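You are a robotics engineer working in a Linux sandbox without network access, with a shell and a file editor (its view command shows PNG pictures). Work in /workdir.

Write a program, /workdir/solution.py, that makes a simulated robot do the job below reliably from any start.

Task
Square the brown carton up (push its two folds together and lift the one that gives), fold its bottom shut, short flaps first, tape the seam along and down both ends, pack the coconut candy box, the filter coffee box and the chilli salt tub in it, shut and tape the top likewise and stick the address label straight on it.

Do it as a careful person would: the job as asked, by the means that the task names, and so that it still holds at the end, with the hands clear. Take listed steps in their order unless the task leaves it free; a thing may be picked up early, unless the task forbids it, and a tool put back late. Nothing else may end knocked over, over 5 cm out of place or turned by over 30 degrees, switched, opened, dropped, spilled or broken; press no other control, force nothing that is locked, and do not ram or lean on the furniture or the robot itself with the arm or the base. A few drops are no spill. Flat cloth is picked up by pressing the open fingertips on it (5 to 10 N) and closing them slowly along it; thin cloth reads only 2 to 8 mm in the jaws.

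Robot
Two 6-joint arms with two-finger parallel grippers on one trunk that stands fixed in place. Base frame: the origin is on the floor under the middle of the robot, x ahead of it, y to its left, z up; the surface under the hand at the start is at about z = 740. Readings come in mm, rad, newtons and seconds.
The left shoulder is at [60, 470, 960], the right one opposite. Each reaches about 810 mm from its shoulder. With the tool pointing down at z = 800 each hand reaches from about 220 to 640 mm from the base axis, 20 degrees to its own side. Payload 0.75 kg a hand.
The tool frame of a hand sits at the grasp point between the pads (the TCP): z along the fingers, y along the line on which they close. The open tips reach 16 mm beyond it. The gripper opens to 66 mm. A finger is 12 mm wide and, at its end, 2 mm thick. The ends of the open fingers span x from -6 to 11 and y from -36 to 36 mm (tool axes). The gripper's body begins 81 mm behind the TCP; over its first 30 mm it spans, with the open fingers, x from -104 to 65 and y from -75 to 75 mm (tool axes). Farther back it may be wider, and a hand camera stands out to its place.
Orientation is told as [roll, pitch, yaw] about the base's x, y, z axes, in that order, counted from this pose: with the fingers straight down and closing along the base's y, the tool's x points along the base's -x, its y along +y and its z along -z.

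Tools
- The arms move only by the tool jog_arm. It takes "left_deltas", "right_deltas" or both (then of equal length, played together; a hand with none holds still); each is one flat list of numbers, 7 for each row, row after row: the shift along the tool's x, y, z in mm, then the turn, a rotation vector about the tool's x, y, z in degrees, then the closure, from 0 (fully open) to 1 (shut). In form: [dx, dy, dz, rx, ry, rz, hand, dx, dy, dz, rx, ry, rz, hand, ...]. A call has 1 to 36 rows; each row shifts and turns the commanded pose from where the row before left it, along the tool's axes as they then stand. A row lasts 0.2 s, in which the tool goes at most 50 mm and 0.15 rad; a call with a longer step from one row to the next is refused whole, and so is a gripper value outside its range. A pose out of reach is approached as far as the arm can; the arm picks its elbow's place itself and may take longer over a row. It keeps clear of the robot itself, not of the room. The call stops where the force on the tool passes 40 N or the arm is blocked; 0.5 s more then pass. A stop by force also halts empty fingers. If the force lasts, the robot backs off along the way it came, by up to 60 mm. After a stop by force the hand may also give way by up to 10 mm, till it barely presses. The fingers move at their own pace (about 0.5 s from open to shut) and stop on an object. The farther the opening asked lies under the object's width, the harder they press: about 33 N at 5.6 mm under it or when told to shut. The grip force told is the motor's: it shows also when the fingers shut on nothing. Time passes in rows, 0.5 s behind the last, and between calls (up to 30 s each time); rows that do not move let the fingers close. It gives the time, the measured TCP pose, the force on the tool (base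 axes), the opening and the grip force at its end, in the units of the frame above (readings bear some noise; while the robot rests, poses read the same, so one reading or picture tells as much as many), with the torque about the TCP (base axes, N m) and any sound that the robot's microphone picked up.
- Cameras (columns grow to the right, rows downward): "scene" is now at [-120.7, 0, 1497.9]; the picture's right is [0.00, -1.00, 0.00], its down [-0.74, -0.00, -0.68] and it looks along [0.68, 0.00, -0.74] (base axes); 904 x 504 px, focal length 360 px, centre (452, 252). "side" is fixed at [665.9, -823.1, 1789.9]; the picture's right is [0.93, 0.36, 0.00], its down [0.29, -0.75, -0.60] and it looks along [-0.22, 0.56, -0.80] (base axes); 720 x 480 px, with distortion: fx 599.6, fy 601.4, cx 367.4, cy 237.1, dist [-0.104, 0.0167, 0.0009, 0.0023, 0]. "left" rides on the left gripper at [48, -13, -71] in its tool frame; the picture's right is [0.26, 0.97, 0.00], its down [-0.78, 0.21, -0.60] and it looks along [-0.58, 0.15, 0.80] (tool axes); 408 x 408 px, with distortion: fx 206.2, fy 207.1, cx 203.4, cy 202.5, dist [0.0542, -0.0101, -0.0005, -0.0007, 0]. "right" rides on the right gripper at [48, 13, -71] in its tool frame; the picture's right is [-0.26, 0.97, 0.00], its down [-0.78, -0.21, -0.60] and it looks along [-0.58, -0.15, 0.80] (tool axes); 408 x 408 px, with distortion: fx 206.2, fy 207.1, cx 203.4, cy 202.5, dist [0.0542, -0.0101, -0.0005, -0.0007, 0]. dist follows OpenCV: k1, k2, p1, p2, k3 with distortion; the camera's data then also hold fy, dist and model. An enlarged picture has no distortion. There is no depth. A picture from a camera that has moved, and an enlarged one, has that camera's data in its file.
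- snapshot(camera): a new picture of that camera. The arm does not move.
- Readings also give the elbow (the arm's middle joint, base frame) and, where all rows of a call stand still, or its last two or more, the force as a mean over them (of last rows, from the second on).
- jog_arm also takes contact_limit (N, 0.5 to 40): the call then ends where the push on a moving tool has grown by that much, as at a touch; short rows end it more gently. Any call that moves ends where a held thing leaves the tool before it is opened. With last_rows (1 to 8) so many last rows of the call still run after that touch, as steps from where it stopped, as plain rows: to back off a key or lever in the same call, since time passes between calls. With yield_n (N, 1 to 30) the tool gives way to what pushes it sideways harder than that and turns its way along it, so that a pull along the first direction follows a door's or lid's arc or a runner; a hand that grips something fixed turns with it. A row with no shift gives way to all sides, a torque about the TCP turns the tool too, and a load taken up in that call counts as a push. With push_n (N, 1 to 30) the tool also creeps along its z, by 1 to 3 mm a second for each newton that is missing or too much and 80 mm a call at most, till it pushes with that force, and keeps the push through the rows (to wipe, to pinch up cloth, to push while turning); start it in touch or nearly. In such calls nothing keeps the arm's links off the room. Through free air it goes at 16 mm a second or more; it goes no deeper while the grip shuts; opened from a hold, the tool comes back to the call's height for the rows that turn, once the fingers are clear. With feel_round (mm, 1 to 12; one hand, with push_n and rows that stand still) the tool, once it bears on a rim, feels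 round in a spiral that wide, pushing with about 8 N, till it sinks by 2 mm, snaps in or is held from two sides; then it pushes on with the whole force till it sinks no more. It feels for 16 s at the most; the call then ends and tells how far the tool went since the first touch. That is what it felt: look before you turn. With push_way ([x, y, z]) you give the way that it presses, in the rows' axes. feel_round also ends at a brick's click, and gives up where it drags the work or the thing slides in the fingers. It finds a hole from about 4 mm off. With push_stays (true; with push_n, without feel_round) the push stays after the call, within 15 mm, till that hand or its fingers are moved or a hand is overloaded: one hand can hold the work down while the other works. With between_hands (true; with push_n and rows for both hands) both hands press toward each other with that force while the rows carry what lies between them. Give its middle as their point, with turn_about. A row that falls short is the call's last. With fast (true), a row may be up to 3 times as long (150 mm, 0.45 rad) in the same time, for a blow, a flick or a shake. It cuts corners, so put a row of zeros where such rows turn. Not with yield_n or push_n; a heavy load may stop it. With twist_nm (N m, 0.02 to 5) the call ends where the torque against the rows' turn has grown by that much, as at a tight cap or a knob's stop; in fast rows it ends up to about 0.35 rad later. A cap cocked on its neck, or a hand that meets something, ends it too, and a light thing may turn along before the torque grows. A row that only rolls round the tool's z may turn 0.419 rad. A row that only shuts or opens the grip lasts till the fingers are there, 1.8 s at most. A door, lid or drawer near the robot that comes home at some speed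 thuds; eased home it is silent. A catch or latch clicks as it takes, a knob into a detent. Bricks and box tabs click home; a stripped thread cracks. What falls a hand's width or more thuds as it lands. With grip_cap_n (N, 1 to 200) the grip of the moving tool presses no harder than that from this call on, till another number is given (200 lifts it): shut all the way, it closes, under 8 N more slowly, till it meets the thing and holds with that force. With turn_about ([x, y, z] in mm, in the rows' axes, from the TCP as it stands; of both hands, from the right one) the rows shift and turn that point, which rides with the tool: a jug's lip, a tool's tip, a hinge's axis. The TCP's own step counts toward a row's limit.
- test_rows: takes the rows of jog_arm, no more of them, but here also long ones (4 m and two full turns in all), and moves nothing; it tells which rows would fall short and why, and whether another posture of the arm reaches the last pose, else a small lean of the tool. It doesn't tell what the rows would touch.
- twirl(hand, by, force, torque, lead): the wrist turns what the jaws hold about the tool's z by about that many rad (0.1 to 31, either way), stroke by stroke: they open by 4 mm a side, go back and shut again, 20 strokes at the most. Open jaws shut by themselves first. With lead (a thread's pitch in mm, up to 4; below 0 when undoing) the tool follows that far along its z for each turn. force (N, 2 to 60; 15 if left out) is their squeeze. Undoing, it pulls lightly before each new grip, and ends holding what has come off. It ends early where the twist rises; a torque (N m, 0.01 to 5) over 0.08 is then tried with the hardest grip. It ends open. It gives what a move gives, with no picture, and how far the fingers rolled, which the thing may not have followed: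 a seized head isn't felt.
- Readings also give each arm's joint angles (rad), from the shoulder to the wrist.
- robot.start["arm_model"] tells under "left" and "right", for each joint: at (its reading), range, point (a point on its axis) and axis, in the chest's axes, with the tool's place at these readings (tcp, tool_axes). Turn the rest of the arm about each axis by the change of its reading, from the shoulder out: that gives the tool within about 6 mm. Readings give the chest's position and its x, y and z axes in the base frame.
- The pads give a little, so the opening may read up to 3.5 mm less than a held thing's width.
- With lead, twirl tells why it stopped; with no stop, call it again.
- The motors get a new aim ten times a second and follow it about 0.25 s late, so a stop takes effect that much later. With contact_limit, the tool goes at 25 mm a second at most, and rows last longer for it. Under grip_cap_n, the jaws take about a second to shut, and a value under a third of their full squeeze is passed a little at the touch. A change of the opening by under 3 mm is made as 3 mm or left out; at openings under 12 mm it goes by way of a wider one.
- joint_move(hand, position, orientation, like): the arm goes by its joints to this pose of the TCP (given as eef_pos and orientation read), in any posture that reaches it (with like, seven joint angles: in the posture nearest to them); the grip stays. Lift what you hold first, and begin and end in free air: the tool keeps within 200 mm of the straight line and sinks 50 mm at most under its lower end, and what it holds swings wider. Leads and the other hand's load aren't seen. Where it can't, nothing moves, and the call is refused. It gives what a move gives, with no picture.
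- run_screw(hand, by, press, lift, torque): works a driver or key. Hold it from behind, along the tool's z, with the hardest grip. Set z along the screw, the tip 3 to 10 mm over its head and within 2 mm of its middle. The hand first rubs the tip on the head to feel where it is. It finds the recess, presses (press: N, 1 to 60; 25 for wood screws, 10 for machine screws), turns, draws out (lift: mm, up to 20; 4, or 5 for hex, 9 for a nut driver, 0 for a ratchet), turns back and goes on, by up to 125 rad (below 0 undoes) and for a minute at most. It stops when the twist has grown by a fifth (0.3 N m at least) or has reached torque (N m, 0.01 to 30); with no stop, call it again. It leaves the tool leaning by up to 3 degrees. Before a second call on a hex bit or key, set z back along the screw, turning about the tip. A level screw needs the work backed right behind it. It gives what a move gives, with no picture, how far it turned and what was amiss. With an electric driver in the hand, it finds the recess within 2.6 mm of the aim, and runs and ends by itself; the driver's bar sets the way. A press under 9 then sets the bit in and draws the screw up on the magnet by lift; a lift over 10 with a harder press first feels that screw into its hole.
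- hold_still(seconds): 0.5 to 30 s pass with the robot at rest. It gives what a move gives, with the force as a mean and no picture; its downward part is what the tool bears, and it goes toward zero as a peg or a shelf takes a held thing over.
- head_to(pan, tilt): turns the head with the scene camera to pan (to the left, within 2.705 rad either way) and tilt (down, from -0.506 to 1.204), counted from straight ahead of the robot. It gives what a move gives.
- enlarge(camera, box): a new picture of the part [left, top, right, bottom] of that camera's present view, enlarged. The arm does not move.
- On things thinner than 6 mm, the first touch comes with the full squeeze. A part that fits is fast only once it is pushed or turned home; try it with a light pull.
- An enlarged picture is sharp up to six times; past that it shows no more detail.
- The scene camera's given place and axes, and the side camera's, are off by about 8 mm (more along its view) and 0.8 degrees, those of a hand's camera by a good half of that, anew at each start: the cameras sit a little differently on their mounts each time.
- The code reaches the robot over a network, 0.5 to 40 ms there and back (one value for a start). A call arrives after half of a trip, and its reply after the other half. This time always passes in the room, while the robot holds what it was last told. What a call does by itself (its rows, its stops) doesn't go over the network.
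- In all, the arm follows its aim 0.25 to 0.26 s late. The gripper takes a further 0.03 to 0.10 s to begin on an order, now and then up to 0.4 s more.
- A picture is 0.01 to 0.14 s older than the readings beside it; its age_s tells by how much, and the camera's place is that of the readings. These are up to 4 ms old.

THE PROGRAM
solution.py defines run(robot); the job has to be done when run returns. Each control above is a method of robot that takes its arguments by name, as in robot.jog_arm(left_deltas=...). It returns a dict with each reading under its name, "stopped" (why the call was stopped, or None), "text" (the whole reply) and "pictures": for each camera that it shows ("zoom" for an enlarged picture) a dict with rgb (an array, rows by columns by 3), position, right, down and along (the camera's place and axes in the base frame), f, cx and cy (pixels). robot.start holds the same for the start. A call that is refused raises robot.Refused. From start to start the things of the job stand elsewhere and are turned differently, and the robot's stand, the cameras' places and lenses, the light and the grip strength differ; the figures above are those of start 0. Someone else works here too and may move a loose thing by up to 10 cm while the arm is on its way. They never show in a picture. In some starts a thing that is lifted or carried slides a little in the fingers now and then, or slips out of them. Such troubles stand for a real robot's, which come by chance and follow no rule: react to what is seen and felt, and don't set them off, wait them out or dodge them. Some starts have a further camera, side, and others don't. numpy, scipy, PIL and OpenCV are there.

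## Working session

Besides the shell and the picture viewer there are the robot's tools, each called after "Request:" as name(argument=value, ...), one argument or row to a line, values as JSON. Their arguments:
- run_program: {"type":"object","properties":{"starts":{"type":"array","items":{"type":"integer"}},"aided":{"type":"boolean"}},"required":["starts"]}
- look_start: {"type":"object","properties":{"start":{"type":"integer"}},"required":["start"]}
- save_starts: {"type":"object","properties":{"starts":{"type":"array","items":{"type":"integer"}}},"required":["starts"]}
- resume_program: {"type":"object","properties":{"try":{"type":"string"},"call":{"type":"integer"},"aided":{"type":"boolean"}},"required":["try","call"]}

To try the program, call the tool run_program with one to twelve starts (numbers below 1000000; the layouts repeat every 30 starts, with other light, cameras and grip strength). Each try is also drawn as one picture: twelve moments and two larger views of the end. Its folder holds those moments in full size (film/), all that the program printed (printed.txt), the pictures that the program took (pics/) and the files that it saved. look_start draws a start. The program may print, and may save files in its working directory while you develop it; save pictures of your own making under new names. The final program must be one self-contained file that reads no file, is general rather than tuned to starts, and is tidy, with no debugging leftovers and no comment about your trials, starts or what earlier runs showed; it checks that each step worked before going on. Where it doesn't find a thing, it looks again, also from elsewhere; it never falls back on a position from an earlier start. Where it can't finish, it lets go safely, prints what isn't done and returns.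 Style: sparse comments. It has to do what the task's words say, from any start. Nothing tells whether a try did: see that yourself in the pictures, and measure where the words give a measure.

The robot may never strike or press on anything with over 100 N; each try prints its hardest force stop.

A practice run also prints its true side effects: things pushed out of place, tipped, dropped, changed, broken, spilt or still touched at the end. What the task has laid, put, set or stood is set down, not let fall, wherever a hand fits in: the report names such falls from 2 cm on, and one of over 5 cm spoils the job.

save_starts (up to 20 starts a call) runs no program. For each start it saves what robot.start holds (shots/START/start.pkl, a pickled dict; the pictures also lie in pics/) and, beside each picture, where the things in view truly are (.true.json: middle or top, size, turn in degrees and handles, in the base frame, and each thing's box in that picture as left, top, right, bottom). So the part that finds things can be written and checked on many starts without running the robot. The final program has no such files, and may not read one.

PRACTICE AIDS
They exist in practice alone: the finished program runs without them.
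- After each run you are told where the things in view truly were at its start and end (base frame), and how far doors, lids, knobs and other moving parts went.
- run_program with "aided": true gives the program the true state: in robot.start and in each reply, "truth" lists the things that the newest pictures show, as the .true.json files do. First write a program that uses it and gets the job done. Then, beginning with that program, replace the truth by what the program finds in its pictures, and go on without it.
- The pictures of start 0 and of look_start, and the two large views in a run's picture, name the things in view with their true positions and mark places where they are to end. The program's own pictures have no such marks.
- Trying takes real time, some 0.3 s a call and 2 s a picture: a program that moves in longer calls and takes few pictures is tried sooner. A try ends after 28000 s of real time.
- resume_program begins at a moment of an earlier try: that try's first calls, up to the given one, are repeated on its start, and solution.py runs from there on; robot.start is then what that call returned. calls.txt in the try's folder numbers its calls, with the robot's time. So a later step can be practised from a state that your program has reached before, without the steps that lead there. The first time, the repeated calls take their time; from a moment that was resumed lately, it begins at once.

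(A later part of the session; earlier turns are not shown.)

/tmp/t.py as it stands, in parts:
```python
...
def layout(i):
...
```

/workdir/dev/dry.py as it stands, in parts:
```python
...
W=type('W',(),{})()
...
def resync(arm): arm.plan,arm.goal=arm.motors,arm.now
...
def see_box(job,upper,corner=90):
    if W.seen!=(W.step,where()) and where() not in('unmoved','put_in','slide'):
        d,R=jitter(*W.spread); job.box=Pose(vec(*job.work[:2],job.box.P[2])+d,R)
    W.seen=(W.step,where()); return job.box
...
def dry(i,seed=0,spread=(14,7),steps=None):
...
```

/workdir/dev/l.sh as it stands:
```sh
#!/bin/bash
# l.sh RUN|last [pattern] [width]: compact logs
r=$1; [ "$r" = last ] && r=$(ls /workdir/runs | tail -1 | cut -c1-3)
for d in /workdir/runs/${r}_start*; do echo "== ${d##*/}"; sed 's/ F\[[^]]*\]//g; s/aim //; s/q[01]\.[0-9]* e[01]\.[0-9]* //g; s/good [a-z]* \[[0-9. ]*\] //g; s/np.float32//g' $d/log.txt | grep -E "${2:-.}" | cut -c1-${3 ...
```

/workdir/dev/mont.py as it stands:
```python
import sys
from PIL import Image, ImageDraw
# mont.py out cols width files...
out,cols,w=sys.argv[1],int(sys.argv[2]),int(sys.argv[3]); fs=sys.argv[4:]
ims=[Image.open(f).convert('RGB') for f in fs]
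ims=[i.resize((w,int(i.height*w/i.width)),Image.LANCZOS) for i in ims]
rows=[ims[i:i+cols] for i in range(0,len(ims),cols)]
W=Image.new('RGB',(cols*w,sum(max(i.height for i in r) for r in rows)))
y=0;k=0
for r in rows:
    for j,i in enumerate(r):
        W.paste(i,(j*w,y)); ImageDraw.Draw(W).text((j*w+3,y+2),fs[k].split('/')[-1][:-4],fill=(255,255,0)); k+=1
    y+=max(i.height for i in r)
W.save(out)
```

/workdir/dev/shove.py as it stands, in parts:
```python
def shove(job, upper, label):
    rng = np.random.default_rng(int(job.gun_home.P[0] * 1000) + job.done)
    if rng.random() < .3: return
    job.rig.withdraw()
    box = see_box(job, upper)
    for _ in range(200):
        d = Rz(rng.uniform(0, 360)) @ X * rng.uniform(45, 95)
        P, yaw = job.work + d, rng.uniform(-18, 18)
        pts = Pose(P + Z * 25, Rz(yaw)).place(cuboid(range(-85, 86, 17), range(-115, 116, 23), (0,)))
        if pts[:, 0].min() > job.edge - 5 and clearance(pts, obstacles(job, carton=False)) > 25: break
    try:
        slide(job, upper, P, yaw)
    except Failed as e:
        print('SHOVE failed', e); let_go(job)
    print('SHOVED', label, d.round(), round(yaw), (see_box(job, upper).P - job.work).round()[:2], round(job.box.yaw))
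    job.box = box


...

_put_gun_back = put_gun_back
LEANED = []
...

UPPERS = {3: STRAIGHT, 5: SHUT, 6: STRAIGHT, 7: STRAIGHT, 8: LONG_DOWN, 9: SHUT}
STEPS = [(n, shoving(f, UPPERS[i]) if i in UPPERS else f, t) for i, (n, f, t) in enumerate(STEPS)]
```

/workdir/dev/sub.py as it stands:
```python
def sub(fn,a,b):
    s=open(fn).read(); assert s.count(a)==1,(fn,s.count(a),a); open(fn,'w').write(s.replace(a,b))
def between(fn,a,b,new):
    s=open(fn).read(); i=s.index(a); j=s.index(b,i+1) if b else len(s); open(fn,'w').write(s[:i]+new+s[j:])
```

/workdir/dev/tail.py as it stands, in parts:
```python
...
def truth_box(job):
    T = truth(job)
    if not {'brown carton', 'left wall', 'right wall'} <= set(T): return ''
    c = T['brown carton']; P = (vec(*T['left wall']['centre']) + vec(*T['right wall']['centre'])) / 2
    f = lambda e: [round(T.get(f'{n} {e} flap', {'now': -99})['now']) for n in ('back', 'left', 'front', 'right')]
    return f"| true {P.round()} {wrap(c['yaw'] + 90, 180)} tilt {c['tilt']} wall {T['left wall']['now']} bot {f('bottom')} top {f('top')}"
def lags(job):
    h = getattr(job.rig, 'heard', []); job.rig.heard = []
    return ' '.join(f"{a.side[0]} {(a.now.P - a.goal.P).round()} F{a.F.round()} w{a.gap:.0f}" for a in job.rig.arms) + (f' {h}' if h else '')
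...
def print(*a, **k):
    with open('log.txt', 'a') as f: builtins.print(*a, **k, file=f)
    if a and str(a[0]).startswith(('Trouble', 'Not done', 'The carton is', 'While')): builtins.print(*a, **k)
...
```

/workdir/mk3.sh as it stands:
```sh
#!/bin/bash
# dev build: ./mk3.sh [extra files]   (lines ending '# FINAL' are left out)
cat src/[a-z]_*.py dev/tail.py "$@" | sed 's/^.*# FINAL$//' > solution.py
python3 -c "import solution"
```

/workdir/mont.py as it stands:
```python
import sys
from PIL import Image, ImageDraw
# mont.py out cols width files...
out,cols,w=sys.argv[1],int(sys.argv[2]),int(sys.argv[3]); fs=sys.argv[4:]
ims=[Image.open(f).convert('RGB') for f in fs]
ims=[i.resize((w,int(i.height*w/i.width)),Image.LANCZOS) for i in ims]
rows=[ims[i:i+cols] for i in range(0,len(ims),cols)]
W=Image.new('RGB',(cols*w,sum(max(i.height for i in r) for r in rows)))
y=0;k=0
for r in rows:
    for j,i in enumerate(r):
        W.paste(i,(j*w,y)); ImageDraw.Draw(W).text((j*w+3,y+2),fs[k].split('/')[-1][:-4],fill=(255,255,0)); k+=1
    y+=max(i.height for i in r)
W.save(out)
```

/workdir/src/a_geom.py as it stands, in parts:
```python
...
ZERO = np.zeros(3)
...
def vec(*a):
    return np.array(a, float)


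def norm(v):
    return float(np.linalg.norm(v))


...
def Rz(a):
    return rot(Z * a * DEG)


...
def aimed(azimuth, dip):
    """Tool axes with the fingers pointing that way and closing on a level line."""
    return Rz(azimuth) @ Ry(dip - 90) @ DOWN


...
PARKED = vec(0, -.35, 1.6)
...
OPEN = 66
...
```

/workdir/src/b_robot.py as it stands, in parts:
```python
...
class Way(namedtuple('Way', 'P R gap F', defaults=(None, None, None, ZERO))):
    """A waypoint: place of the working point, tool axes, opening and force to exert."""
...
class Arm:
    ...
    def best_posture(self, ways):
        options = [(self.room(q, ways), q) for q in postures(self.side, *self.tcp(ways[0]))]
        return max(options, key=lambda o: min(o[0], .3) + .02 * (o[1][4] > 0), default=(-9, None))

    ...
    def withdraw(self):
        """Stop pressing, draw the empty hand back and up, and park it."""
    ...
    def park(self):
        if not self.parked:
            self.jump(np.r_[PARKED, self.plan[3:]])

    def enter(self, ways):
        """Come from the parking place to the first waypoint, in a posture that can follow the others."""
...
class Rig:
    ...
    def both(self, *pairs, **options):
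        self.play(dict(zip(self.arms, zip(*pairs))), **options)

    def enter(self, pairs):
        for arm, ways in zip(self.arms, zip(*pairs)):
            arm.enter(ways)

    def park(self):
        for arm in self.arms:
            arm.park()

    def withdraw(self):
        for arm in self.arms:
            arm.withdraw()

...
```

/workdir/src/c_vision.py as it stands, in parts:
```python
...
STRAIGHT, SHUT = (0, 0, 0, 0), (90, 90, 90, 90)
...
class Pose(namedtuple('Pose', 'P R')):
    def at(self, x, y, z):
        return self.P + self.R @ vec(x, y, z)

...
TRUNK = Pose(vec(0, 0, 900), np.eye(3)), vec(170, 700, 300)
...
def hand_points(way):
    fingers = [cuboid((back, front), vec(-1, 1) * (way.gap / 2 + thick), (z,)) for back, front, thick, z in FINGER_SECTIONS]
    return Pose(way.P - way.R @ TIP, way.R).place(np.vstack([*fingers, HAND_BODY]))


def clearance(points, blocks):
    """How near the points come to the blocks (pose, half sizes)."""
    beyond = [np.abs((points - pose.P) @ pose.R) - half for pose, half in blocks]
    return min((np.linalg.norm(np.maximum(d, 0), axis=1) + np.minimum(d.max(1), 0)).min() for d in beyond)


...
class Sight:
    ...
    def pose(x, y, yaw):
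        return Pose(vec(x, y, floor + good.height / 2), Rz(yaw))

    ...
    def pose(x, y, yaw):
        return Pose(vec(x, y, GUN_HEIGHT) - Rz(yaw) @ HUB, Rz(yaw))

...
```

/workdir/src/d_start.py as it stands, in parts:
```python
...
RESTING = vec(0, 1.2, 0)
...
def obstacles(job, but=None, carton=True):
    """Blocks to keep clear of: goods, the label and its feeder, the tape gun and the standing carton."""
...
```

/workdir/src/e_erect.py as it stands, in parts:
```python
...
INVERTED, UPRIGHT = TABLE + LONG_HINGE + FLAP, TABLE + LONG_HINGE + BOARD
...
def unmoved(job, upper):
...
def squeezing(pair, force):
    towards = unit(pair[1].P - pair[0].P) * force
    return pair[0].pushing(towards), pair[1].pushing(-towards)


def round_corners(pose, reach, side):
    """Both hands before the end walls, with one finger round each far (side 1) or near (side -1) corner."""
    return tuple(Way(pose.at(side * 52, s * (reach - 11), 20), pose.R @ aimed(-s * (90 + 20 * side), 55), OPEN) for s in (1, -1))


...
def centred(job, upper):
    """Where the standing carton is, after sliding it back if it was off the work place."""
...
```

```bash
cd /workdir; dev/l.sh 100 'slid|SHOVE|LEAN|better|STOP|SHORT|lay |gun room|fallen' 170 | awk '{k=substr($0,1,24); if (c[k]++<3 || $0 ~ /^==|SHOV|slid/) print; if ($0 ~ /^==/) delete c}'
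```

```text
== 100_start11
STOP 184 stopped in row 3 (right hand): the held thing left the tool; the commanded pose is now the measured one
gun room 147 [0 0 1]
SHOVE failed the left arm has no way through [[406.0, -44.0, 951.0], [406.0, -74.0, 871.0], [406.0, -102.0, 871.0], [406.0, -102.0, 879.0], [440.0, -121.0, 879.0], [474.0
SHOVED turn_over [40 -31 0] -15 [2 6] 0
SHOVE failed the left arm has no way through [[358.0, -59.0, 894.0], [344.0, -89.0, 814.0], [343.0, -117.0, 814.0], [357.0, -117.0, 822.0], [376.0, -160.0, 822.0], [394.0
SHOVED pack [39 -85 0] -2 [4 1] -1
slide -1 miss [-20 4 0] lead [0 0 0] l [3 1 -5] w66 r [2 -7 0] w66 | true [484 -182 798] -1.0 tilt 86 wall 89.3
slide -1 miss [-8 -4 0] lead [-14 2 0] l [13 7 -6] w66 r [0 -1 -2] w66 | true [473 -176 798] -4.0 tilt 86 wall 89.3
slide -1 miss [-4 0 0] lead [-20 0 0] l [15 8 -6] w66 r [-2 0 -2] w66 | true [468 -178 798] -5.0 tilt 86 wall 89.3
SHOVED shut [63 35 0] -3 [59 37] -3
  FAILED call 567 t 659 l [6 -2 -10] w66 r [6 1 -17] w66 | true [464 -178 792] -3.0 tilt 90 wall 89.3 bot [90, 90, 90, 90] top [0, 0, 0, 0] ['shut:1413', 'centred:1267', 
  FAILED call 572 t 659 l [6 -2 -10] w66 r [6 1 -17] w66 | true [464 -178 792] -3.0 tilt 90 wall 89.3 bot [90, 90, 90, 90] top [0, 0, 0, 0] ['shut:1413', 'centred:1267', 
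  FAILED call 577 t 659 l [6 -2 -10] w66 r [6 1 -17] w66 | true [464 -178 792] -3.0 tilt 90 wall 89.3 bot [90, 90, 90, 90] top [0, 0, 0, 0] ['shut:1413', 'centred:1267', 
  FAILED call 582 t 659 l [6 -2 -10] w66 r [6 1 -17] w66 | true [464 -178 792] -3.0 tilt 90 wall 89.3 bot [90, 90, 90, 90] top [0, 0, 0, 0] ['shut:1413', 'centred:1267', 
== 100_start12
slide 0 miss [-6 2 0] lead [0 0 0] l [3 3 -4] w58 r [-2 2 -1] w58 | true [414 -258 878] -10.0 tilt 90 wall 93.
SHOVED shut [52 -35 0] -7 [54 -34] -8
slide 0 miss [-6 2 0] lead [0 0 0] l [9 4 -4] w58 r [-3 2 -2] w58 | true [364 -222 878] -6.0 tilt 90 wall 96.2
slid [-2 2] -1 | true [362 -222 871] -6.0 tilt 90 wall 96.4
STOP 229 stopped in row 3 (right hand): the held thing left the tool; the commanded pose is now the measured one
gun room 86 [0 0 1]
LEANED [269 -436 769] -26
fallen [24 0 37 34 32]
gun room -19 [0.4 -0.9 0]
fallen [21 0 32 26 27 22 0 32 28]
gun room -24 [0.4 -0.9 0]
fallen [21 0 32 28 27 21 0 32 28]
gun room -24 [0.4 -0.9 0]
fallen [0 23 0 24 40 0 23 0 24]
gun room -55 [-0.3 -0.4 0.9]
SHORT 383 : row 8 (row 8: the arm would meet the robot's body; short by 9.0 mm and 0.0 rad)
fallen [0 29 0 29 49 0 0 0 29]
gun room -55 [-0.3 -0.4 0.9]
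SHORT 395 : row 8 (row 8: the arm would meet the robot's body; short by 11.0 mm and 0.0 rad)
fallen [0 28 0 30 49 0 29 0 30]
gun room -55 [-0.3 -0.4 0.9]
SHORT 407 : row 8 (row 8: the arm would meet the robot's body; short by 10.0 mm and 0.0 rad)
fallen [0 29 0 30 49 0 29 0 30]
gun room -54 [-0.3 -0.4 0.9]
SHORT 419 : row 8 (row 8: the arm would meet the robot's body; short by 10.0 mm and 0.0 rad)
== 100_start20
slide 0 miss [-5 1 0] lead [0 0 0] l [-2 1 -5] w58 r [1 -2 0] w58 | true [376 -174 878] -11.0 tilt 90 wall 89.
SHOVED shut [7 48 0] -12 [10 48] -13
slide 0 miss [-5 0 0] lead [0 0 0] l [7 4 -5] w58 r [-1 1 -1] w58 | true [370 -220 876] -2.0 tilt 90 wall 92.0
slid [1 1] -1 | true [371 -220 871] -2.0 tilt 90 wall 92.7
gun room 82 [0 0 1]
LEANED [245 -418 769] -27
fallen [0 0 0 0]
fallen [12 11 15 12 12 12 0 15 12 12 12 0 15 12]
gun room -34 [0.4 -0.9 0]
fallen [0 0 0 0 0 0 0 0 32 0 0 0 0 32]
gun room -64 [-0.3 -0.4 0.9]
lay l [3 0 -10] w0 r [-1 0 -1] w58
lay l [3 0 -10] w0 r [0 0 -1] w23
lay l [3 0 -10] w0 r [-1 0 -1] w23
lay l [3 0 -10] w0 r [-2 -1 -1] w22
lay l [3 0 -10] w0 r [-1 1 -2] w58
lay l [3 0 -10] w0 r [1 -1 0] w58
fallen [32 0 0 0 32 0 0 0]
gun room 35 [0 0 1]
slide 0 miss [-6 2 0] lead [0 0 0] l [6 5 -6] w58 r [0 0 -1] w58 | true [360 -301 876] -4.0 tilt 89 wall 90.9
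SHOVED turn_over [-11 -81 0] -3 [-7 -81] -4
slide 0 miss [-4 6 0] lead [0 0 0] l [1 1 -5] w58 r [-3 -3 -1] w58 | true [368 -223 878] -1.0 tilt 90 wall 90.9
slide 0 miss [-2 1 0] lead [-3 4 0] l [2 1 -6] w58 r [-2 -3 0] w58 | true [366 -218 878] -1.0 tilt 90 wall 90.9
slid [-4 4] -2 | true [365 -218 871] -1.0 tilt 90 wall 90.9
slide -1 miss [-24 -3 0] lead [0 0 0] l [14 8 -4] w66 r [1 -2 -1] w66 | true [480 -232 798] 8.0 tilt 86 wall 90.9 
slide -1 miss [-9 -2 0] lead [-17 -2 0] l [24 10 -4] w66 r [-3 0 -1] w66 | true [466 -234 798] 5.0 tilt 86 wall 90.9 
slide -1 miss [-4 -2 0] lead [-23 -3 0] l [28 12 -4] w66 r [-5 1 -1] w66 | true [461 -234 798] 4.0 tilt 86 wall 90.9 
SHOVED pack [93 -14 0] 10 [82 -16] 8
  FAILED call 528 t 637 l [6 -2 -11] w66 r [5 -3 -16] w66 | true [450 -238 792] 8.0 tilt 90 wall 90.9 bot [90, 90, 90, 90] top [1, 0, -1, 0] ['pack:2008', 'centred:1267',
  FAILED call 533 t 637 l [6 -2 -11] w66 r [5 -3 -16] w66 | true [450 -238 792] 8.0 tilt 90 wall 90.9 bot [90, 90, 90, 90] top [1, 0, -1, 0] ['pack:2008', 'centred:1267',
  FAILED call 538 t 637 l [6 -2 -11] w66 r [5 -3 -16] w66 | true [450 -238 792] 8.0 tilt 90 wall 90.9 bot [90, 90, 90, 90] top [1, 0, -1, 0] ['pack:2008', 'centred:1267',
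  FAILED call 543 t 637 l [6 -2 -11] w66 r [5 -3 -16] w66 | true [450 -238 792] 8.0 tilt 90 wall 90.9 bot [90, 90, 90, 90] top [1, 0, -1, 0] ['pack:2008', 'centred:1267',
  FAILED call 548 t 637 l [6 -2 -11] w66 r [5 -3 -16] w66 | true [450 -238 792] 8.0 tilt 90 wall 90.9 bot [90, 90, 90, 90] top [1, 0, -1, 0] ['pack:2008', 'centred:1267',
== 100_start24
slide 0 miss [-4 4 0] lead [0 0 0] l [-2 0 -4] w58 r [2 -5 -1] w58 | true [428 -162 878] -2.0 tilt 90 wall 89.3
SHOVED shut [66 62 0] -3 [67 62] -4
slide 0 miss [-6 0 0] lead [0 0 0] l [4 5 -6] w58 r [0 0 0] w58 | true [364 -219 878] 1.0 tilt 90 wall 89.8 
slid [0 2] 0 | true [363 -220 871] 0.0 tilt 90 wall 90.2 
STOP 246 stopped in row 2 (right hand): the held thing left the tool; the commanded pose is now the measured one
gun room 142 [0 0 1]
LEANED [256 -428 769] -25
fallen [0 0 0 0 0 0 0 0 0]
fallen [0 0 0 11 11 0 0 0 11 0 0 0 11 11]
gun room -129 [-0.7 -0.7 0]
SHORT 376 : row 11 (row 11: the arm would meet the robot's body; short by 8.0 mm and 0.0 rad)
fallen [0 0 0 0 0 0 0 0 0]
fallen [0 0 0 11 11 0 0 0 11 0 0 0 11 11]
gun room -131 [-0.7 -0.7 0]
SHORT 389 : row 11 (row 11: the arm would meet the robot's body; short by 6.0 mm and 0.0 rad)
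fallen [0 0 0 0 23 0 0 0 0]
gun room -32 [-0.3 -0.4 0.9]
fallen [0 0 0 0 0 0 0 0]
fallen [0 0 0 11 11 0 0 0 11 0 0 0 11 11]
gun room -131 [-0.7 -0.7 0]
SHORT 408 : row 11 (row 11: the arm would meet the robot's body; short by 6.0 mm and 0.0 rad)
== 100_start29
slide 0 miss [-6 0 0] lead [0 0 0] l [8 5 -4] w58 r [-1 2 -1] w58 | true [390 -270 878] -1.0 tilt 90 wall 92.8
SHOVED shut [19 -53 0] 2 [20 -53] 1
slide 0 miss [-6 6 0] lead [0 0 0] l [-1 -1 -4] w58 r [-1 -3 0] w58 | true [368 -222 879] -1.0 tilt 90 wall 90.5
slide 0 miss [-3 1 0] lead [-5 4 0] l [0 -1 -4] w58 r [-1 -2 -1] w58 | true [364 -217 879] -1.0 tilt 90 wall 90.8
slid [-3 4] 0 | true [364 -216 871] -1.0 tilt 90 wall 91.4
STOP 235 stopped in row 3 (right hand): the held thing left the tool; the commanded pose is now the measured one
gun room 121 [0 0 1]
LEANED [270 -439 769] -12
fallen [39 21 0 0 39 21 0 0]
gun room -18 [0 0 1]
fallen [41 0 0 0 41 0 0 0]
gun room 49 [0 0 1]
SHOVE failed the left arm has no way through [[357.0, -43.0, 951.0], [357.0, -73.0, 871.0], [356.0, -101.0, 871.0], [356.0, -101.0, 879.0], [409.0, -115.0, 879.0], [462.0
SHOVED turn_over [74 -20 0] -12 [-10 7] -1
slide -1 miss [-24 2 0] lead [0 0 0] l [5 1 -2] w66 r [6 -7 0] w66 | true [410 -132 799] 10.0 tilt 85 wall 90.9
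slide -1 miss [-9 -2 0] lead [-17 1 0] l [11 4 -2] w66 r [3 -5 -1] w66 | true [396 -128 799] 7.0 tilt 86 wall 90.9 
slide -1 miss [-3 0 0] lead [-23 0 0] l [12 4 -3] w66 r [3 -5 -1] w66 | true [390 -130 799] 8.0 tilt 86 wall 90.9 
SHOVED pack [24 89 0] 8 [15 91] 8
  FAILED call 471 t 559 l [8 -2 -19] w66 r [6 3 -17] w66 | true [384 -130 792] 9.0 tilt 90 wall 90.9 bot [90, 90, 90, 91] top [1, 0, 1, 0] ['pack:2008', 'centred:1267', '
  FAILED call 476 t 559 l [8 -2 -19] w66 r [6 3 -17] w66 | true [384 -130 792] 9.0 tilt 90 wall 90.9 bot [90, 90, 90, 91] top [1, 0, 1, 0] ['pack:2008', 'centred:1267', '
  FAILED call 481 t 559 l [8 -2 -19] w66 r [6 3 -17] w66 | true [384 -130 792] 9.0 tilt 90 wall 90.9 bot [90, 90, 90, 91] top [1, 0, 1, 0] ['pack:2008', 'centred:1267', '
  FAILED call 486 t 559 l [8 -2 -19] w66 r [6 3 -17] w66 | true [384 -130 792] 9.0 tilt 90 wall 90.9 bot [90, 90, 90, 91] top [1, 0, 1, 0] ['pack:2008', 'centred:1267', '
  FAILED call 491 t 559 l [8 -2 -19] w66 r [6 3 -17] w66 | true [384 -130 792] 9.0 tilt 90 wall 90.9 bot [90, 90, 90, 91] top [1, 0, 1, 0] ['pack:2008', 'centred:1267', '
== 100_start7
slide 0 miss [-8 2 0] lead [0 0 0] l [9 7 -5] w58 r [-3 1 -2] w58 | true [426 -263 877] 6.0 tilt 90 wall 93.4 
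slide 0 miss [2 0 0] lead [-6 1 0] l [11 6 -9] w58 r [-4 0 -5] w58 | true [422 -262 874] 5.0 tilt 90 wall 94.2 
SHOVED shut [62 -45 0] 9 [58 -43] 7
slide 0 miss [-4 6 0] lead [0 0 0] l [-1 0 -7] w58 r [0 -4 0] w58 | true [362 -222 879] -1.0 tilt 90 wall 91.0
slide 0 miss [-2 2 0] lead [-3 4 0] l [0 0 -7] w58 r [0 -4 0] w58 | true [358 -218 878] -2.0 tilt 90 wall 91.1
slid [-3 3] -2 | true [359 -218 871] -2.0 tilt 90 wall 92.0
gun room 117 [0 0 1]
LEANED [259 -428 769] -19
fallen [27 25 29 30]
gun room -71 [-0.7 -0.7 0]
fallen [17 15 18 18 18]
gun room -87 [-0.7 -0.7 0]
fallen [16 15 17 18 18]
gun room -89 [-0.7 -0.7 0]
fallen [16 15 17 18 17]
gun room -86 [-0.7 -0.7 0]
fallen [16 15 17 18 17]
fallen [27 25 29 30]
gun room -70 [-0.7 -0.7 0]
fallen [17 15 17 18 18]
gun room -84 [-0.7 -0.7 0]
fallen [16 14 17 18 17]
gun room -88 [-0.7 -0.7 0]
fallen [16 14 17 17 17]
gun room -91 [-0.7 -0.7 0]
fallen [16 14 17 17 17]
fallen [27 25 28 29]
gun room -68 [-0.7 -0.7 0]
fallen [16 15 17 18 18]
gun room -85 [-0.7 -0.7 0]
fallen [16 14 17 17 17]
gun room -82 [-0.7 -0.7 0]
fallen [16 14 17 18 17]
gun room -88 [-0.7 -0.7 0]
fallen [16 14 16 17 17]
fallen [27 25 29 29]
gun room -69 [-0.7 -0.7 0]
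fallen [16 15 17 18 18]
gun room -85 [-0.7 -0.7 0]
fallen [16 15 17 17 17]
gun room -84 [-0.7 -0.7 0]
fallen [16 15 17 17 17]
gun room -86 [-0.7 -0.7 0]
```

```bash
cd /workdir && ls runs/100_start{24,12,7}/fail*c.png; python3 mont.py v/m.png 3 480 $(for s in 24 12 7; do ls runs/100_start$s/fail*c.png | head -1; done) $(for s in 24 12 7; do ls runs/100_start$s/fail*c.png | tail -1; done) $(for s in 29 20; do ls runs/100_start$s/fail*c.png | head -1; done)
```

```text
runs/100_start12/fail354c.png
runs/100_start12/fail384c.png
runs/100_start12/fail396c.png
runs/100_start12/fail408c.png
runs/100_start12/fail420c.png
runs/100_start24/fail364c.png
runs/100_start24/fail377c.png
runs/100_start24/fail390c.png
runs/100_start24/fail398c.png
runs/100_start24/fail409c.png
runs/100_start7/fail356c.png
runs/100_start7/fail388c.png
runs/100_start7/fail418c.png
runs/100_start7/fail448c.png
runs/100_start7/fail478c.png
```

View /workdir/v/m.png

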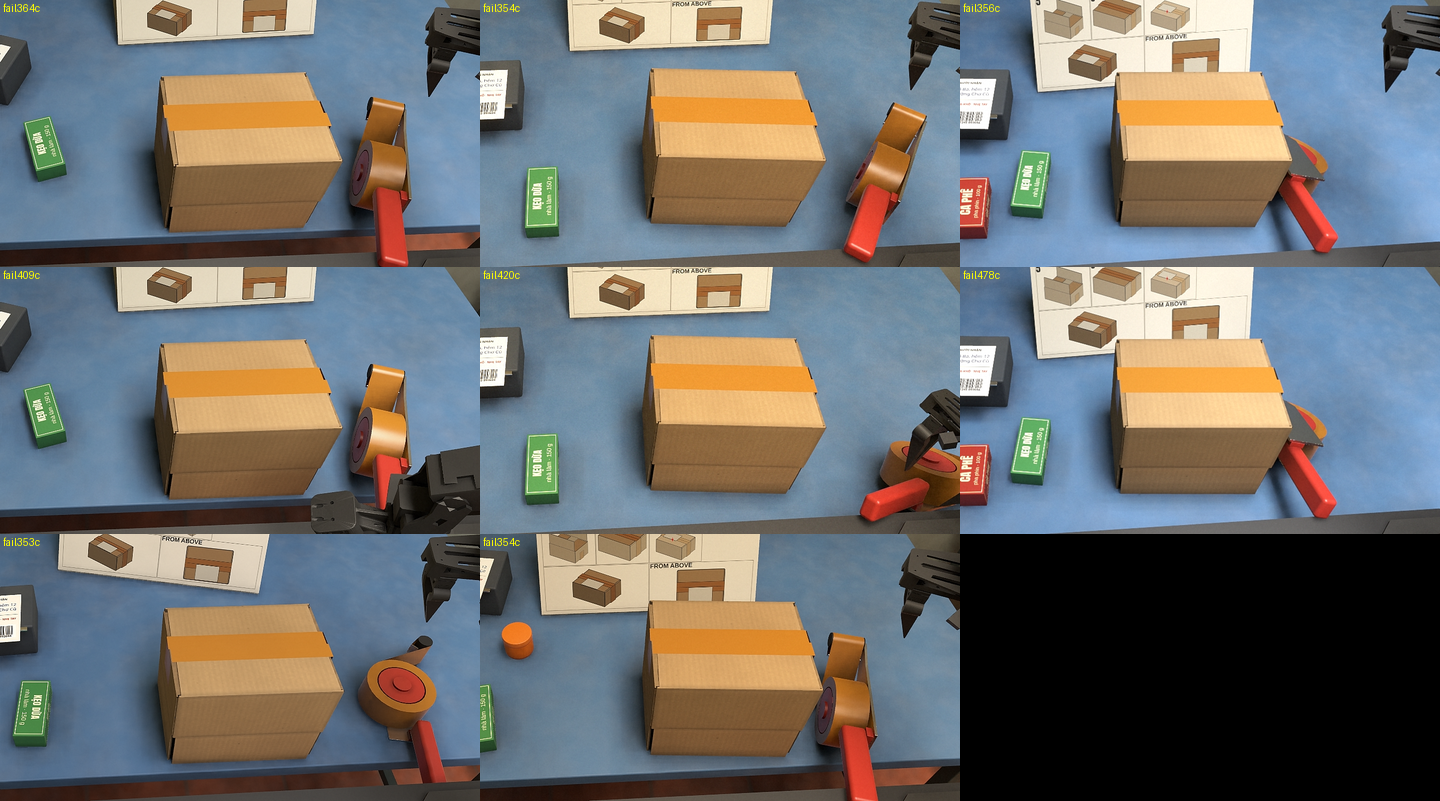

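```bash
cd /workdir && for r in 086 087 089 090 092 097 098 099; do for d in runs/${r}_start*; do grep -h "^Trouble\|^Not done\|^While" $d/printed.txt | cut -c1-95 | uniq | sed "s/^/${d#runs/} /"; done; done | sed 's/_start/ /; s/Trouble //' ; ls -d runs/{086,087,089,090,092,097,098,099}_* | wc -l
```

```text
086 11 taping the top: the tape gun is not seen.
086 13 squaring the carton up: the carton is not square.
086 13 squaring the carton up: the left arm has no way through [[214.0, -187.0, 836.0], [226.0
086 13 squaring the carton up: the left arm has no way through [[214.0, -188.0, 836.0], [226.0
086 13 Not done: squaring the carton up, standing it bottom up, folding the bottom shut, taping the bo
086 14 squaring the carton up: the carton is not square.
086 14 squaring the carton up: the right arm has no way through [[627.0, -86.0, 900.0], [586.0
086 14 standing it bottom up: the left arm has no way through [[124.0, -104.0, 977.0], [154.0,
086 14 standing it bottom up: the left arm has no way through [[125.0, -103.0, 977.0], [155.0,
086 14 standing it bottom up: the left arm has no way through [[124.0, -104.0, 977.0], [154.0,
086 14 Not done: standing it bottom up, folding the bottom shut, taping the bottom, turning the carton
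086 26 packing the goods: the coconut candy box has been moved.
087 30 packing the goods: the coconut candy box is not in the fingers.
087 34 taping the bottom: the tape gun is not seen in the hand.
087 34 Not done: taping the bottom, turning the carton upright, packing the goods, folding the top shu
087 43 packing the goods: the filter coffee box is not in the fingers.
087 44 taping the bottom: the right arm cannot reach [428 -438 763].
087 46 packing the goods: stopped in row 2 (right hand): the force on the tool passed its limi
087 57 taping the bottom: the tape gun is not seen in the hand.
089 32 packing the goods: the chilli salt tub has been moved.
089 34 taping the bottom: the tape has not taken.
089 35 taping the bottom: the tape gun has slipped out of the fingers.
089 35 taping the bottom: the tape gun is not seen.
089 35 Not done: taping the bottom, turning the carton upright, packing the goods, folding the top shu
089 37 packing the goods: the coconut candy box is not well in the fingers.
089 37 Not done: packing the goods, folding the top shut, taping the top, sticking the label on.
089 38 taping the top: the tape does not cover the seam and both ends.
089 38 taping the top: the tape gun has slipped out of the fingers.
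090 80 taping the bottom: the tape does not cover the seam and both ends.
090 80 taping the top: the tape does not cover the seam and both ends.
090 83 packing the goods: the chilli salt tub is not seen.
090 83 Not done: packing the goods, folding the top shut, taping the top, sticking the label on.
090 84 packing the goods: the coconut candy box is not well in the fingers.
092 140 taping the bottom: the right arm cannot reach [375. -94. 931.].
092 142 packing the goods: the chilli salt tub has been moved.
092 143 packing the goods: the coconut candy box has been moved.
092 143 packing the goods: the coconut candy box has slipped out of the fingers.
092 145 taping the bottom: the tape gun has slipped out of the fingers.
092 145 putting the tape gun down: the handle of the tape gun is not in the fingers.
092 145 packing the goods: the chilli salt tub has been moved.
092 145 taping the top: the tape gun has slipped out of the fingers.
092 146 packing the goods: the chilli salt tub has been moved.
092 148 packing the goods: the coconut candy box has slipped out of the fingers.
092 149 packing the goods: the chilli salt tub has been moved.
097 153 packing the goods: the coconut candy box has been moved.
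097 154 packing the goods: the coconut candy box has been moved.
097 157 packing the goods: the filter coffee box has slipped out of the fingers.
097 157 packing the goods: the chilli salt tub has slipped out of the fingers.
097 165 packing the goods: the coconut candy box is not well in the fingers.
097 168 packing the goods: the filter coffee box has been moved.
097 169 packing the goods: the filter coffee box has slipped out of the fingers.
097 169 taping the top: the tape does not cover the seam and both ends.
098 174 packing the goods: the chilli salt tub has been moved.
098 174 packing the goods: the chilli salt tub has slipped out of the fingers.
098 174 taping the top: the tape gun has slipped out of the fingers.
098 174 taping the top: a pose is out of reach.
098 174 Not done: taping the top, sticking the label on.
098 177 turning the carton upright: stopped in row 3 (left hand): the force on the tool passed 
098 177 Not done: turning the carton upright, packing the goods, folding the top shut, taping the top, 
098 178 packing the goods: the coconut candy box has slipped out of the fingers.
098 179 taping the bottom: the tape gun has slipped out of the fingers.
098 179 taping the bottom: the tape gun does not lie free.
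098 179 Not done: taping the bottom, turning the carton upright, packing the goods, folding the top shu
099 177 packing the goods: the filter coffee box has been moved.
099 179 packing the goods: the filter coffee box has slipped out of the fingers.
099 179 taping the top: the tape does not cover the seam and both ends.
73
```

```bash
cd /workdir && python3 - <<'E'
import sys; sys.path.insert(0,'dev')
from sub import *
between('src/e_erect.py','def round_corners(','def centred(','''def at_wall(pose, s, reach, side, lean):
    """A hand before the left (s 1) or right end wall; with side 1 or -1, a finger reaches round the far or near corner."""
    R = min((aimed(-s * lean[0], lean[1]) @ Rz(roll) for roll in range(-66, 67, 2)), key=lambda R: abs(R[1, 1] + .34 * side))
    P = vec(side * (83 - 33 * abs(R[0, 1])), s * reach, 0) + abs(side) * vec(0, -11 * s, 20)
    return Way(pose.at(*P), pose.R @ R, OPEN)


def slide(job, upper, goal, yaw=0):
    """Slide the standing carton between both hands; their friction is enough only while it is still bottom up."""
    rig, box = job.rig, job.box
    shift = (goal - box.P) * vec(1, 1, 0)
    side = 0 if box.P[2] == INVERTED else -1 if shift[0] > 0 else 1
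    path = (0, 170, 80), (0, 145, 5, 14), (0, 112, 0, 14), (0, 112, 8), (.5, 112, 8), (1, 112, 8), (1, 170, 70, 14)

    def hand(arm, lean, u, reach, up, slack=0, lead=ZERO):
        R = Rz(box.yaw + (yaw - box.yaw) * u)
        return at_wall(Pose(box.P + shift * u + lead + R @ vec(side * slack, 0, up), R), arm.outward[1], reach, side, lean)

    def worth(arm, lean):
        ways = [hand(arm, lean, *stage) for stage in path]
        room = clearance(np.vstack([hand_points(way) for way in ways]), obstacles(job, carton=False) + [TRUNK])
        return min(arm.best_posture(ways)[0], .15), min(room, 12)

    def held(*stage):
        return [hand(arm, lean, *stage) for arm, lean in zip(rig.arms, leans)]

    options = [(90 + 20 * side, 55 if side else 5), (90, 45), (75, 45), (75, 30), (60, 35)]
    leans = [max(options, key=lambda lean: worth(arm, lean)) for arm in rig.arms]
    print('leans', leans, [vec(*worth(*o)).round(2) for o in zip(rig.arms, leans)])  # DEV
    rig.withdraw()
    rig.enter([held(*stage) for stage in path])
    unmoved(job, upper)
    rig.both(held(*path[1]))
    rig.both(held(*path[2]), *[squeezing(held(*stage), 14) for stage in path[2:-1]], step=10, turn=.06)
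    job.box, lead = Pose(box.P + shift, Rz(yaw)), ZERO
    for _ in range(4):
        miss = box.P + shift - see_box(job, upper).P
        print('slide', side, 'miss', miss.round(), 'lead', lead.round(), lags(job), truth_box(job)[:44])  # DEV
        if norm(miss) < 7 or norm(lead + miss * .7) > 40:
            break
        lead = lead + miss * .7
        rig.both(squeezing(held(1, 112, 8, 0, lead), 14), step=6)
    rig.both(squeezing(held(1, 112, -3, 0, lead), 14), held(1, 112, -3, 8, lead), held(1, 140, -2, 14, lead), step=10)
    rig.both(held(*path[-1], lead))
    rig.park()
    return see_box(job, upper)


''')
E
cat > dev/t_slide.py <<'E'
import sys; sys.path.insert(0,'/workdir/dev')
import dry
from dry import *
dry.dry(int(sys.argv[1])); job=W.job
T=layout(int(sys.argv[1])); 
for z in (INVERTED,UPRIGHT):
  for dx in (-60,-30,0,30,60,90):
    row=[]
    for dy in (-80,-40,0,40,80):
      for yaw in (-15,15):
        job.box=Pose(vec(job.work[0]+dx,job.work[1]+dy,z),Rz(yaw)); W.notes={}
        for a in job.rig.arms: a.motors=np.r_[PARKED,RESTING]; a.resync()
        dry.see_box=lambda job,*a: job.box
        try: slide(job,STRAIGHT,job.work); row.append(f"{min(v for k,v in W.notes.items() if 'jumpbox' in k[2] or 'table' in k[2]):4.0f}")
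        except Failed as e: row.append('   '+str(e)[4].upper())
    print(z,dx,*row)
E
python3 dev/t_slide.py 24; python3 dev/t_slide.py 11
```

```text
Traceback (most recent call last):
  File "/workdir/dev/t_slide.py", line 4, in <module>
    dry.dry(int(sys.argv[1])); job=W.job
    ^^^^^^^
AttributeError: 'function' object has no attribute 'dry'
Traceback (most recent call last):
  File "/workdir/dev/t_slide.py", line 4, in <module>
    dry.dry(int(sys.argv[1])); job=W.job
    ^^^^^^^
AttributeError: 'function' object has no attribute 'dry'
```

```bash
cd /workdir && sed -i 's/^import dry$/import dry as D/; s/^dry.dry(/D.dry(/; s/dry.see_box=/D.see_box=/' dev/t_slide.py; python3 dev/t_slide.py 24 & python3 dev/t_slide.py 11 > /tmp/f1.txt; wait; cat /tmp/f1.txt
```

```text
871 -60   57   60   61   60   61   60   61   60   61   60
871 -30   56   60   61   60   61   60   61   60   61   60
871 0   56   60   57   60   61   60   61   60   61   60
871 30   56   61   56   60   57   60   61   60   61   60
871 60    L   61   56   60   57   60   60   60   61   60
871 90    L   61    L   60   56   60   57   60   60   60
794 -60   57   57   57   57   57   57   57   57   57   57
794 -30   58   57   57   57   57   57   57   57   57   57
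794 0    L   57    L   57    L   57   57   57   57   57
794 30    L    L    L   57    L   57    L   57   57   57
794 60    L    L    L   57    L   57    L   57    L   57
794 90    L    L    L   49    L   57    L   57    L   57
871 -60   56   61   57   61   61   61   61   61   61   61
871 -30   55   61   57   61   61   61   61   61   61   61
871 0   55   61   56   61   57   61   61   61   61   61
871 30    L   61   55   61   56   61   57   61   61   61
871 60    L   56   55   61   55   61   57   61   57   61
871 90    L   56    L   61   55   61   55   61   57   61
794 -60   58   57   57   57   57   57   57   57   57   57
794 -30   60   57   57   57   57   57   57   57   57   57
794 0    L    L    L   57    L   57   56   57   56   57
794 30    L    L    L   49    L   57   56   57   56   57
794 60    L    L    L   49    L   49    L   57   56   62
794 90    L    L    L    L    L   56    L   62    L   62
```

```bash
cd /workdir && python3 - <<'E'
import sys; sys.path.insert(0,'dev')
from sub import *
sub('src/e_erect.py','''    side = 0 if box.P[2] == INVERTED else -1 if shift[0] > 0 else 1
    path =''','''    side = 0 if box.P[2] == INVERTED else 1 if shift[0] < -8 else -1
    path =''')
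sub('src/e_erect.py','''    options = [(90 + 20 * side, 55 if side else 5), (90, 45), (75, 45), (75, 30), (60, 35)]
    leans = [max(options, key=lambda lean: worth(arm, lean)) for arm in rig.arms]
''','''    def best_leans():
        options = (90 + 20 * side, 55 if side else 5), (90, 45), (75, 45), (75, 30), (60, 35)
        return [max(options, key=lambda lean: worth(arm, lean)) for arm in rig.arms]

    leans = best_leans()
    if side == 1 and worth(job.left, leans[0])[0] < 0:
        side, shift = -1, shift * Y
        leans = best_leans()
''')
sub('src/e_erect.py','''    """Slide the standing carton between both hands; their friction is enough only while it is still bottom up."""''',
'''    """Slide the standing carton between both hands; once it is upright, they take it by two corners.

    If the left hand can't reach the far corner, the carton is only straightened and moved along its length.
    """''')
E
python3 dev/t_slide.py 24 | tail -6 & python3 dev/t_slide.py 11 > /tmp/f1.txt; wait; tail -6 /tmp/f1.txt
python3 - <<'E'
import sys; sys.path.insert(0,'/workdir/dev')
from sub import *
between('/workdir/dev/shove.py','_put_gun_back = put_gun_back','UPPERS','')
sub('/workdir/dev/shove.py','rng.uniform(45, 95)','rng.uniform(35, 75)')
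sub('/workdir/dev/shove.py','3: STRAIGHT, 5: SHUT, ','5: SHUT, ')
sub('/workdir/dev/shove.py','rng.random() < .3','rng.random() < .15')
E
./mk3.sh dev/shove.py
```

```text
794 -60   57   57   57   57   57   57   57   57   57   57
794 -30   58   57   57   57   57   57   57   57   57   57
794 0   58   57   57   57   57   57   57   57   57   57
794 30   60   57   57   57    L   57    L   57   57   57
794 60    L    L   57   57   57   57    L   57    L   57
794 90    L   50   57   49   57   57   57   57    L   57
794 -60   58   57   57   57   57   57   57   57   57   57
794 -30   60   57   57   57   57   57   57   57   57   57
794 0   57   57   57   57   57   57   57   57   57   57
794 30    L   57   57   49   57   57   56   57   56   57
794 60    L    L    L   49   57   49   57   57   56   62
794 90    L   57   50   57   50   56   57   62   57   62
```

```bash
cd /workdir && sed -i "s/row.append('   '+str(e)\[4\].upper())/row.append('   '+str(e)[4].upper()); print(dx,dy,yaw,str(e)[:200])/; s/for z in (INVERTED,UPRIGHT)/for z in (UPRIGHT,)/; s/for dx in (-60,-30,0,30,60,90)/for dx in (30,60)/" dev/t_slide.py; python3 dev/t_slide.py 24
```

```text
30 0 -15 the left arm cannot reach [442. -91. 812.]
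30 40 -15 the left arm cannot reach [442. -91. 812.]
794 30   60   57   57   57    L   57    L   57   57   57
60 -80 -15 the left arm cannot reach [ 376. -130.  822.]
60 -80 15 the left arm cannot reach [ 431. -119.  816.]
60 40 -15 the left arm cannot reach [442. -91. 812.]
60 80 -15 the left arm cannot reach [442. -91. 812.]
794 60    L    L   57   57   57   57    L   57    L   57
```

```bash
cd /workdir && python3 - <<'E'
import sys; sys.path.insert(0,'dev')
from sub import *
f='src/e_erect.py'
sub(f,"    path = (0, 170, 80), (0, 145, 5, 14), (0, 112, 0, 14), (0, 112, 8), (.5, 112, 8), (1, 112, 8), (1, 170, 70, 14)\n",
"""    approach, carry = [(0, 170, 80), (0, 145, 5, 14), (0, 112, 0, 14)], [(0, 112, 8), (.5, 112, 8), (1, 112, 8)]
    release = [(1, 112, -3, 8), (1, 140, -2, 14), (1, 170, 70, 14)]
""")
sub(f,"for stage in path]\n        room","for stage in approach + carry + release]\n        room")
sub(f,"worth(job.left, leans[0])[0] < 0:","worth(job.left, leans[0])[0] < .06:")
sub(f,"""    rig.enter([held(*stage) for stage in path])
    unmoved(job, upper)
    rig.both(held(*path[1]))
    rig.both(held(*path[2]), *[squeezing(held(*stage), 14) for stage in path[2:-1]], step=10, turn=.06)
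""","""    rig.enter([held(*stage) for stage in approach + carry + release])
    unmoved(job, upper)
    rig.both(held(*approach[1]))
    rig.both(held(*approach[2]), *[squeezing(held(*stage), 14) for stage in approach[2:] + carry], step=10, turn=.06)
""")
sub(f,"""    rig.both(squeezing(held(1, 112, -3, 0, lead), 14), held(1, 112, -3, 8, lead), held(1, 140, -2, 14, lead), step=10)
    rig.both(held(*path[-1], lead))
""","""    rig.both(squeezing(held(1, 112, -3, 0, lead), 14), *[held(*stage, lead) for stage in release], step=12)
""")
E
python3 dev/t_slide.py 24;  ./mk3.sh dev/shove.py
```

```text
794 30   60   57   57   57   57   57   56   57   57   57
60 -80 -15 the left arm cannot reach [ 376. -130.  822.]
794 60    L   57   57   57   57   57   56   57   56   57
```

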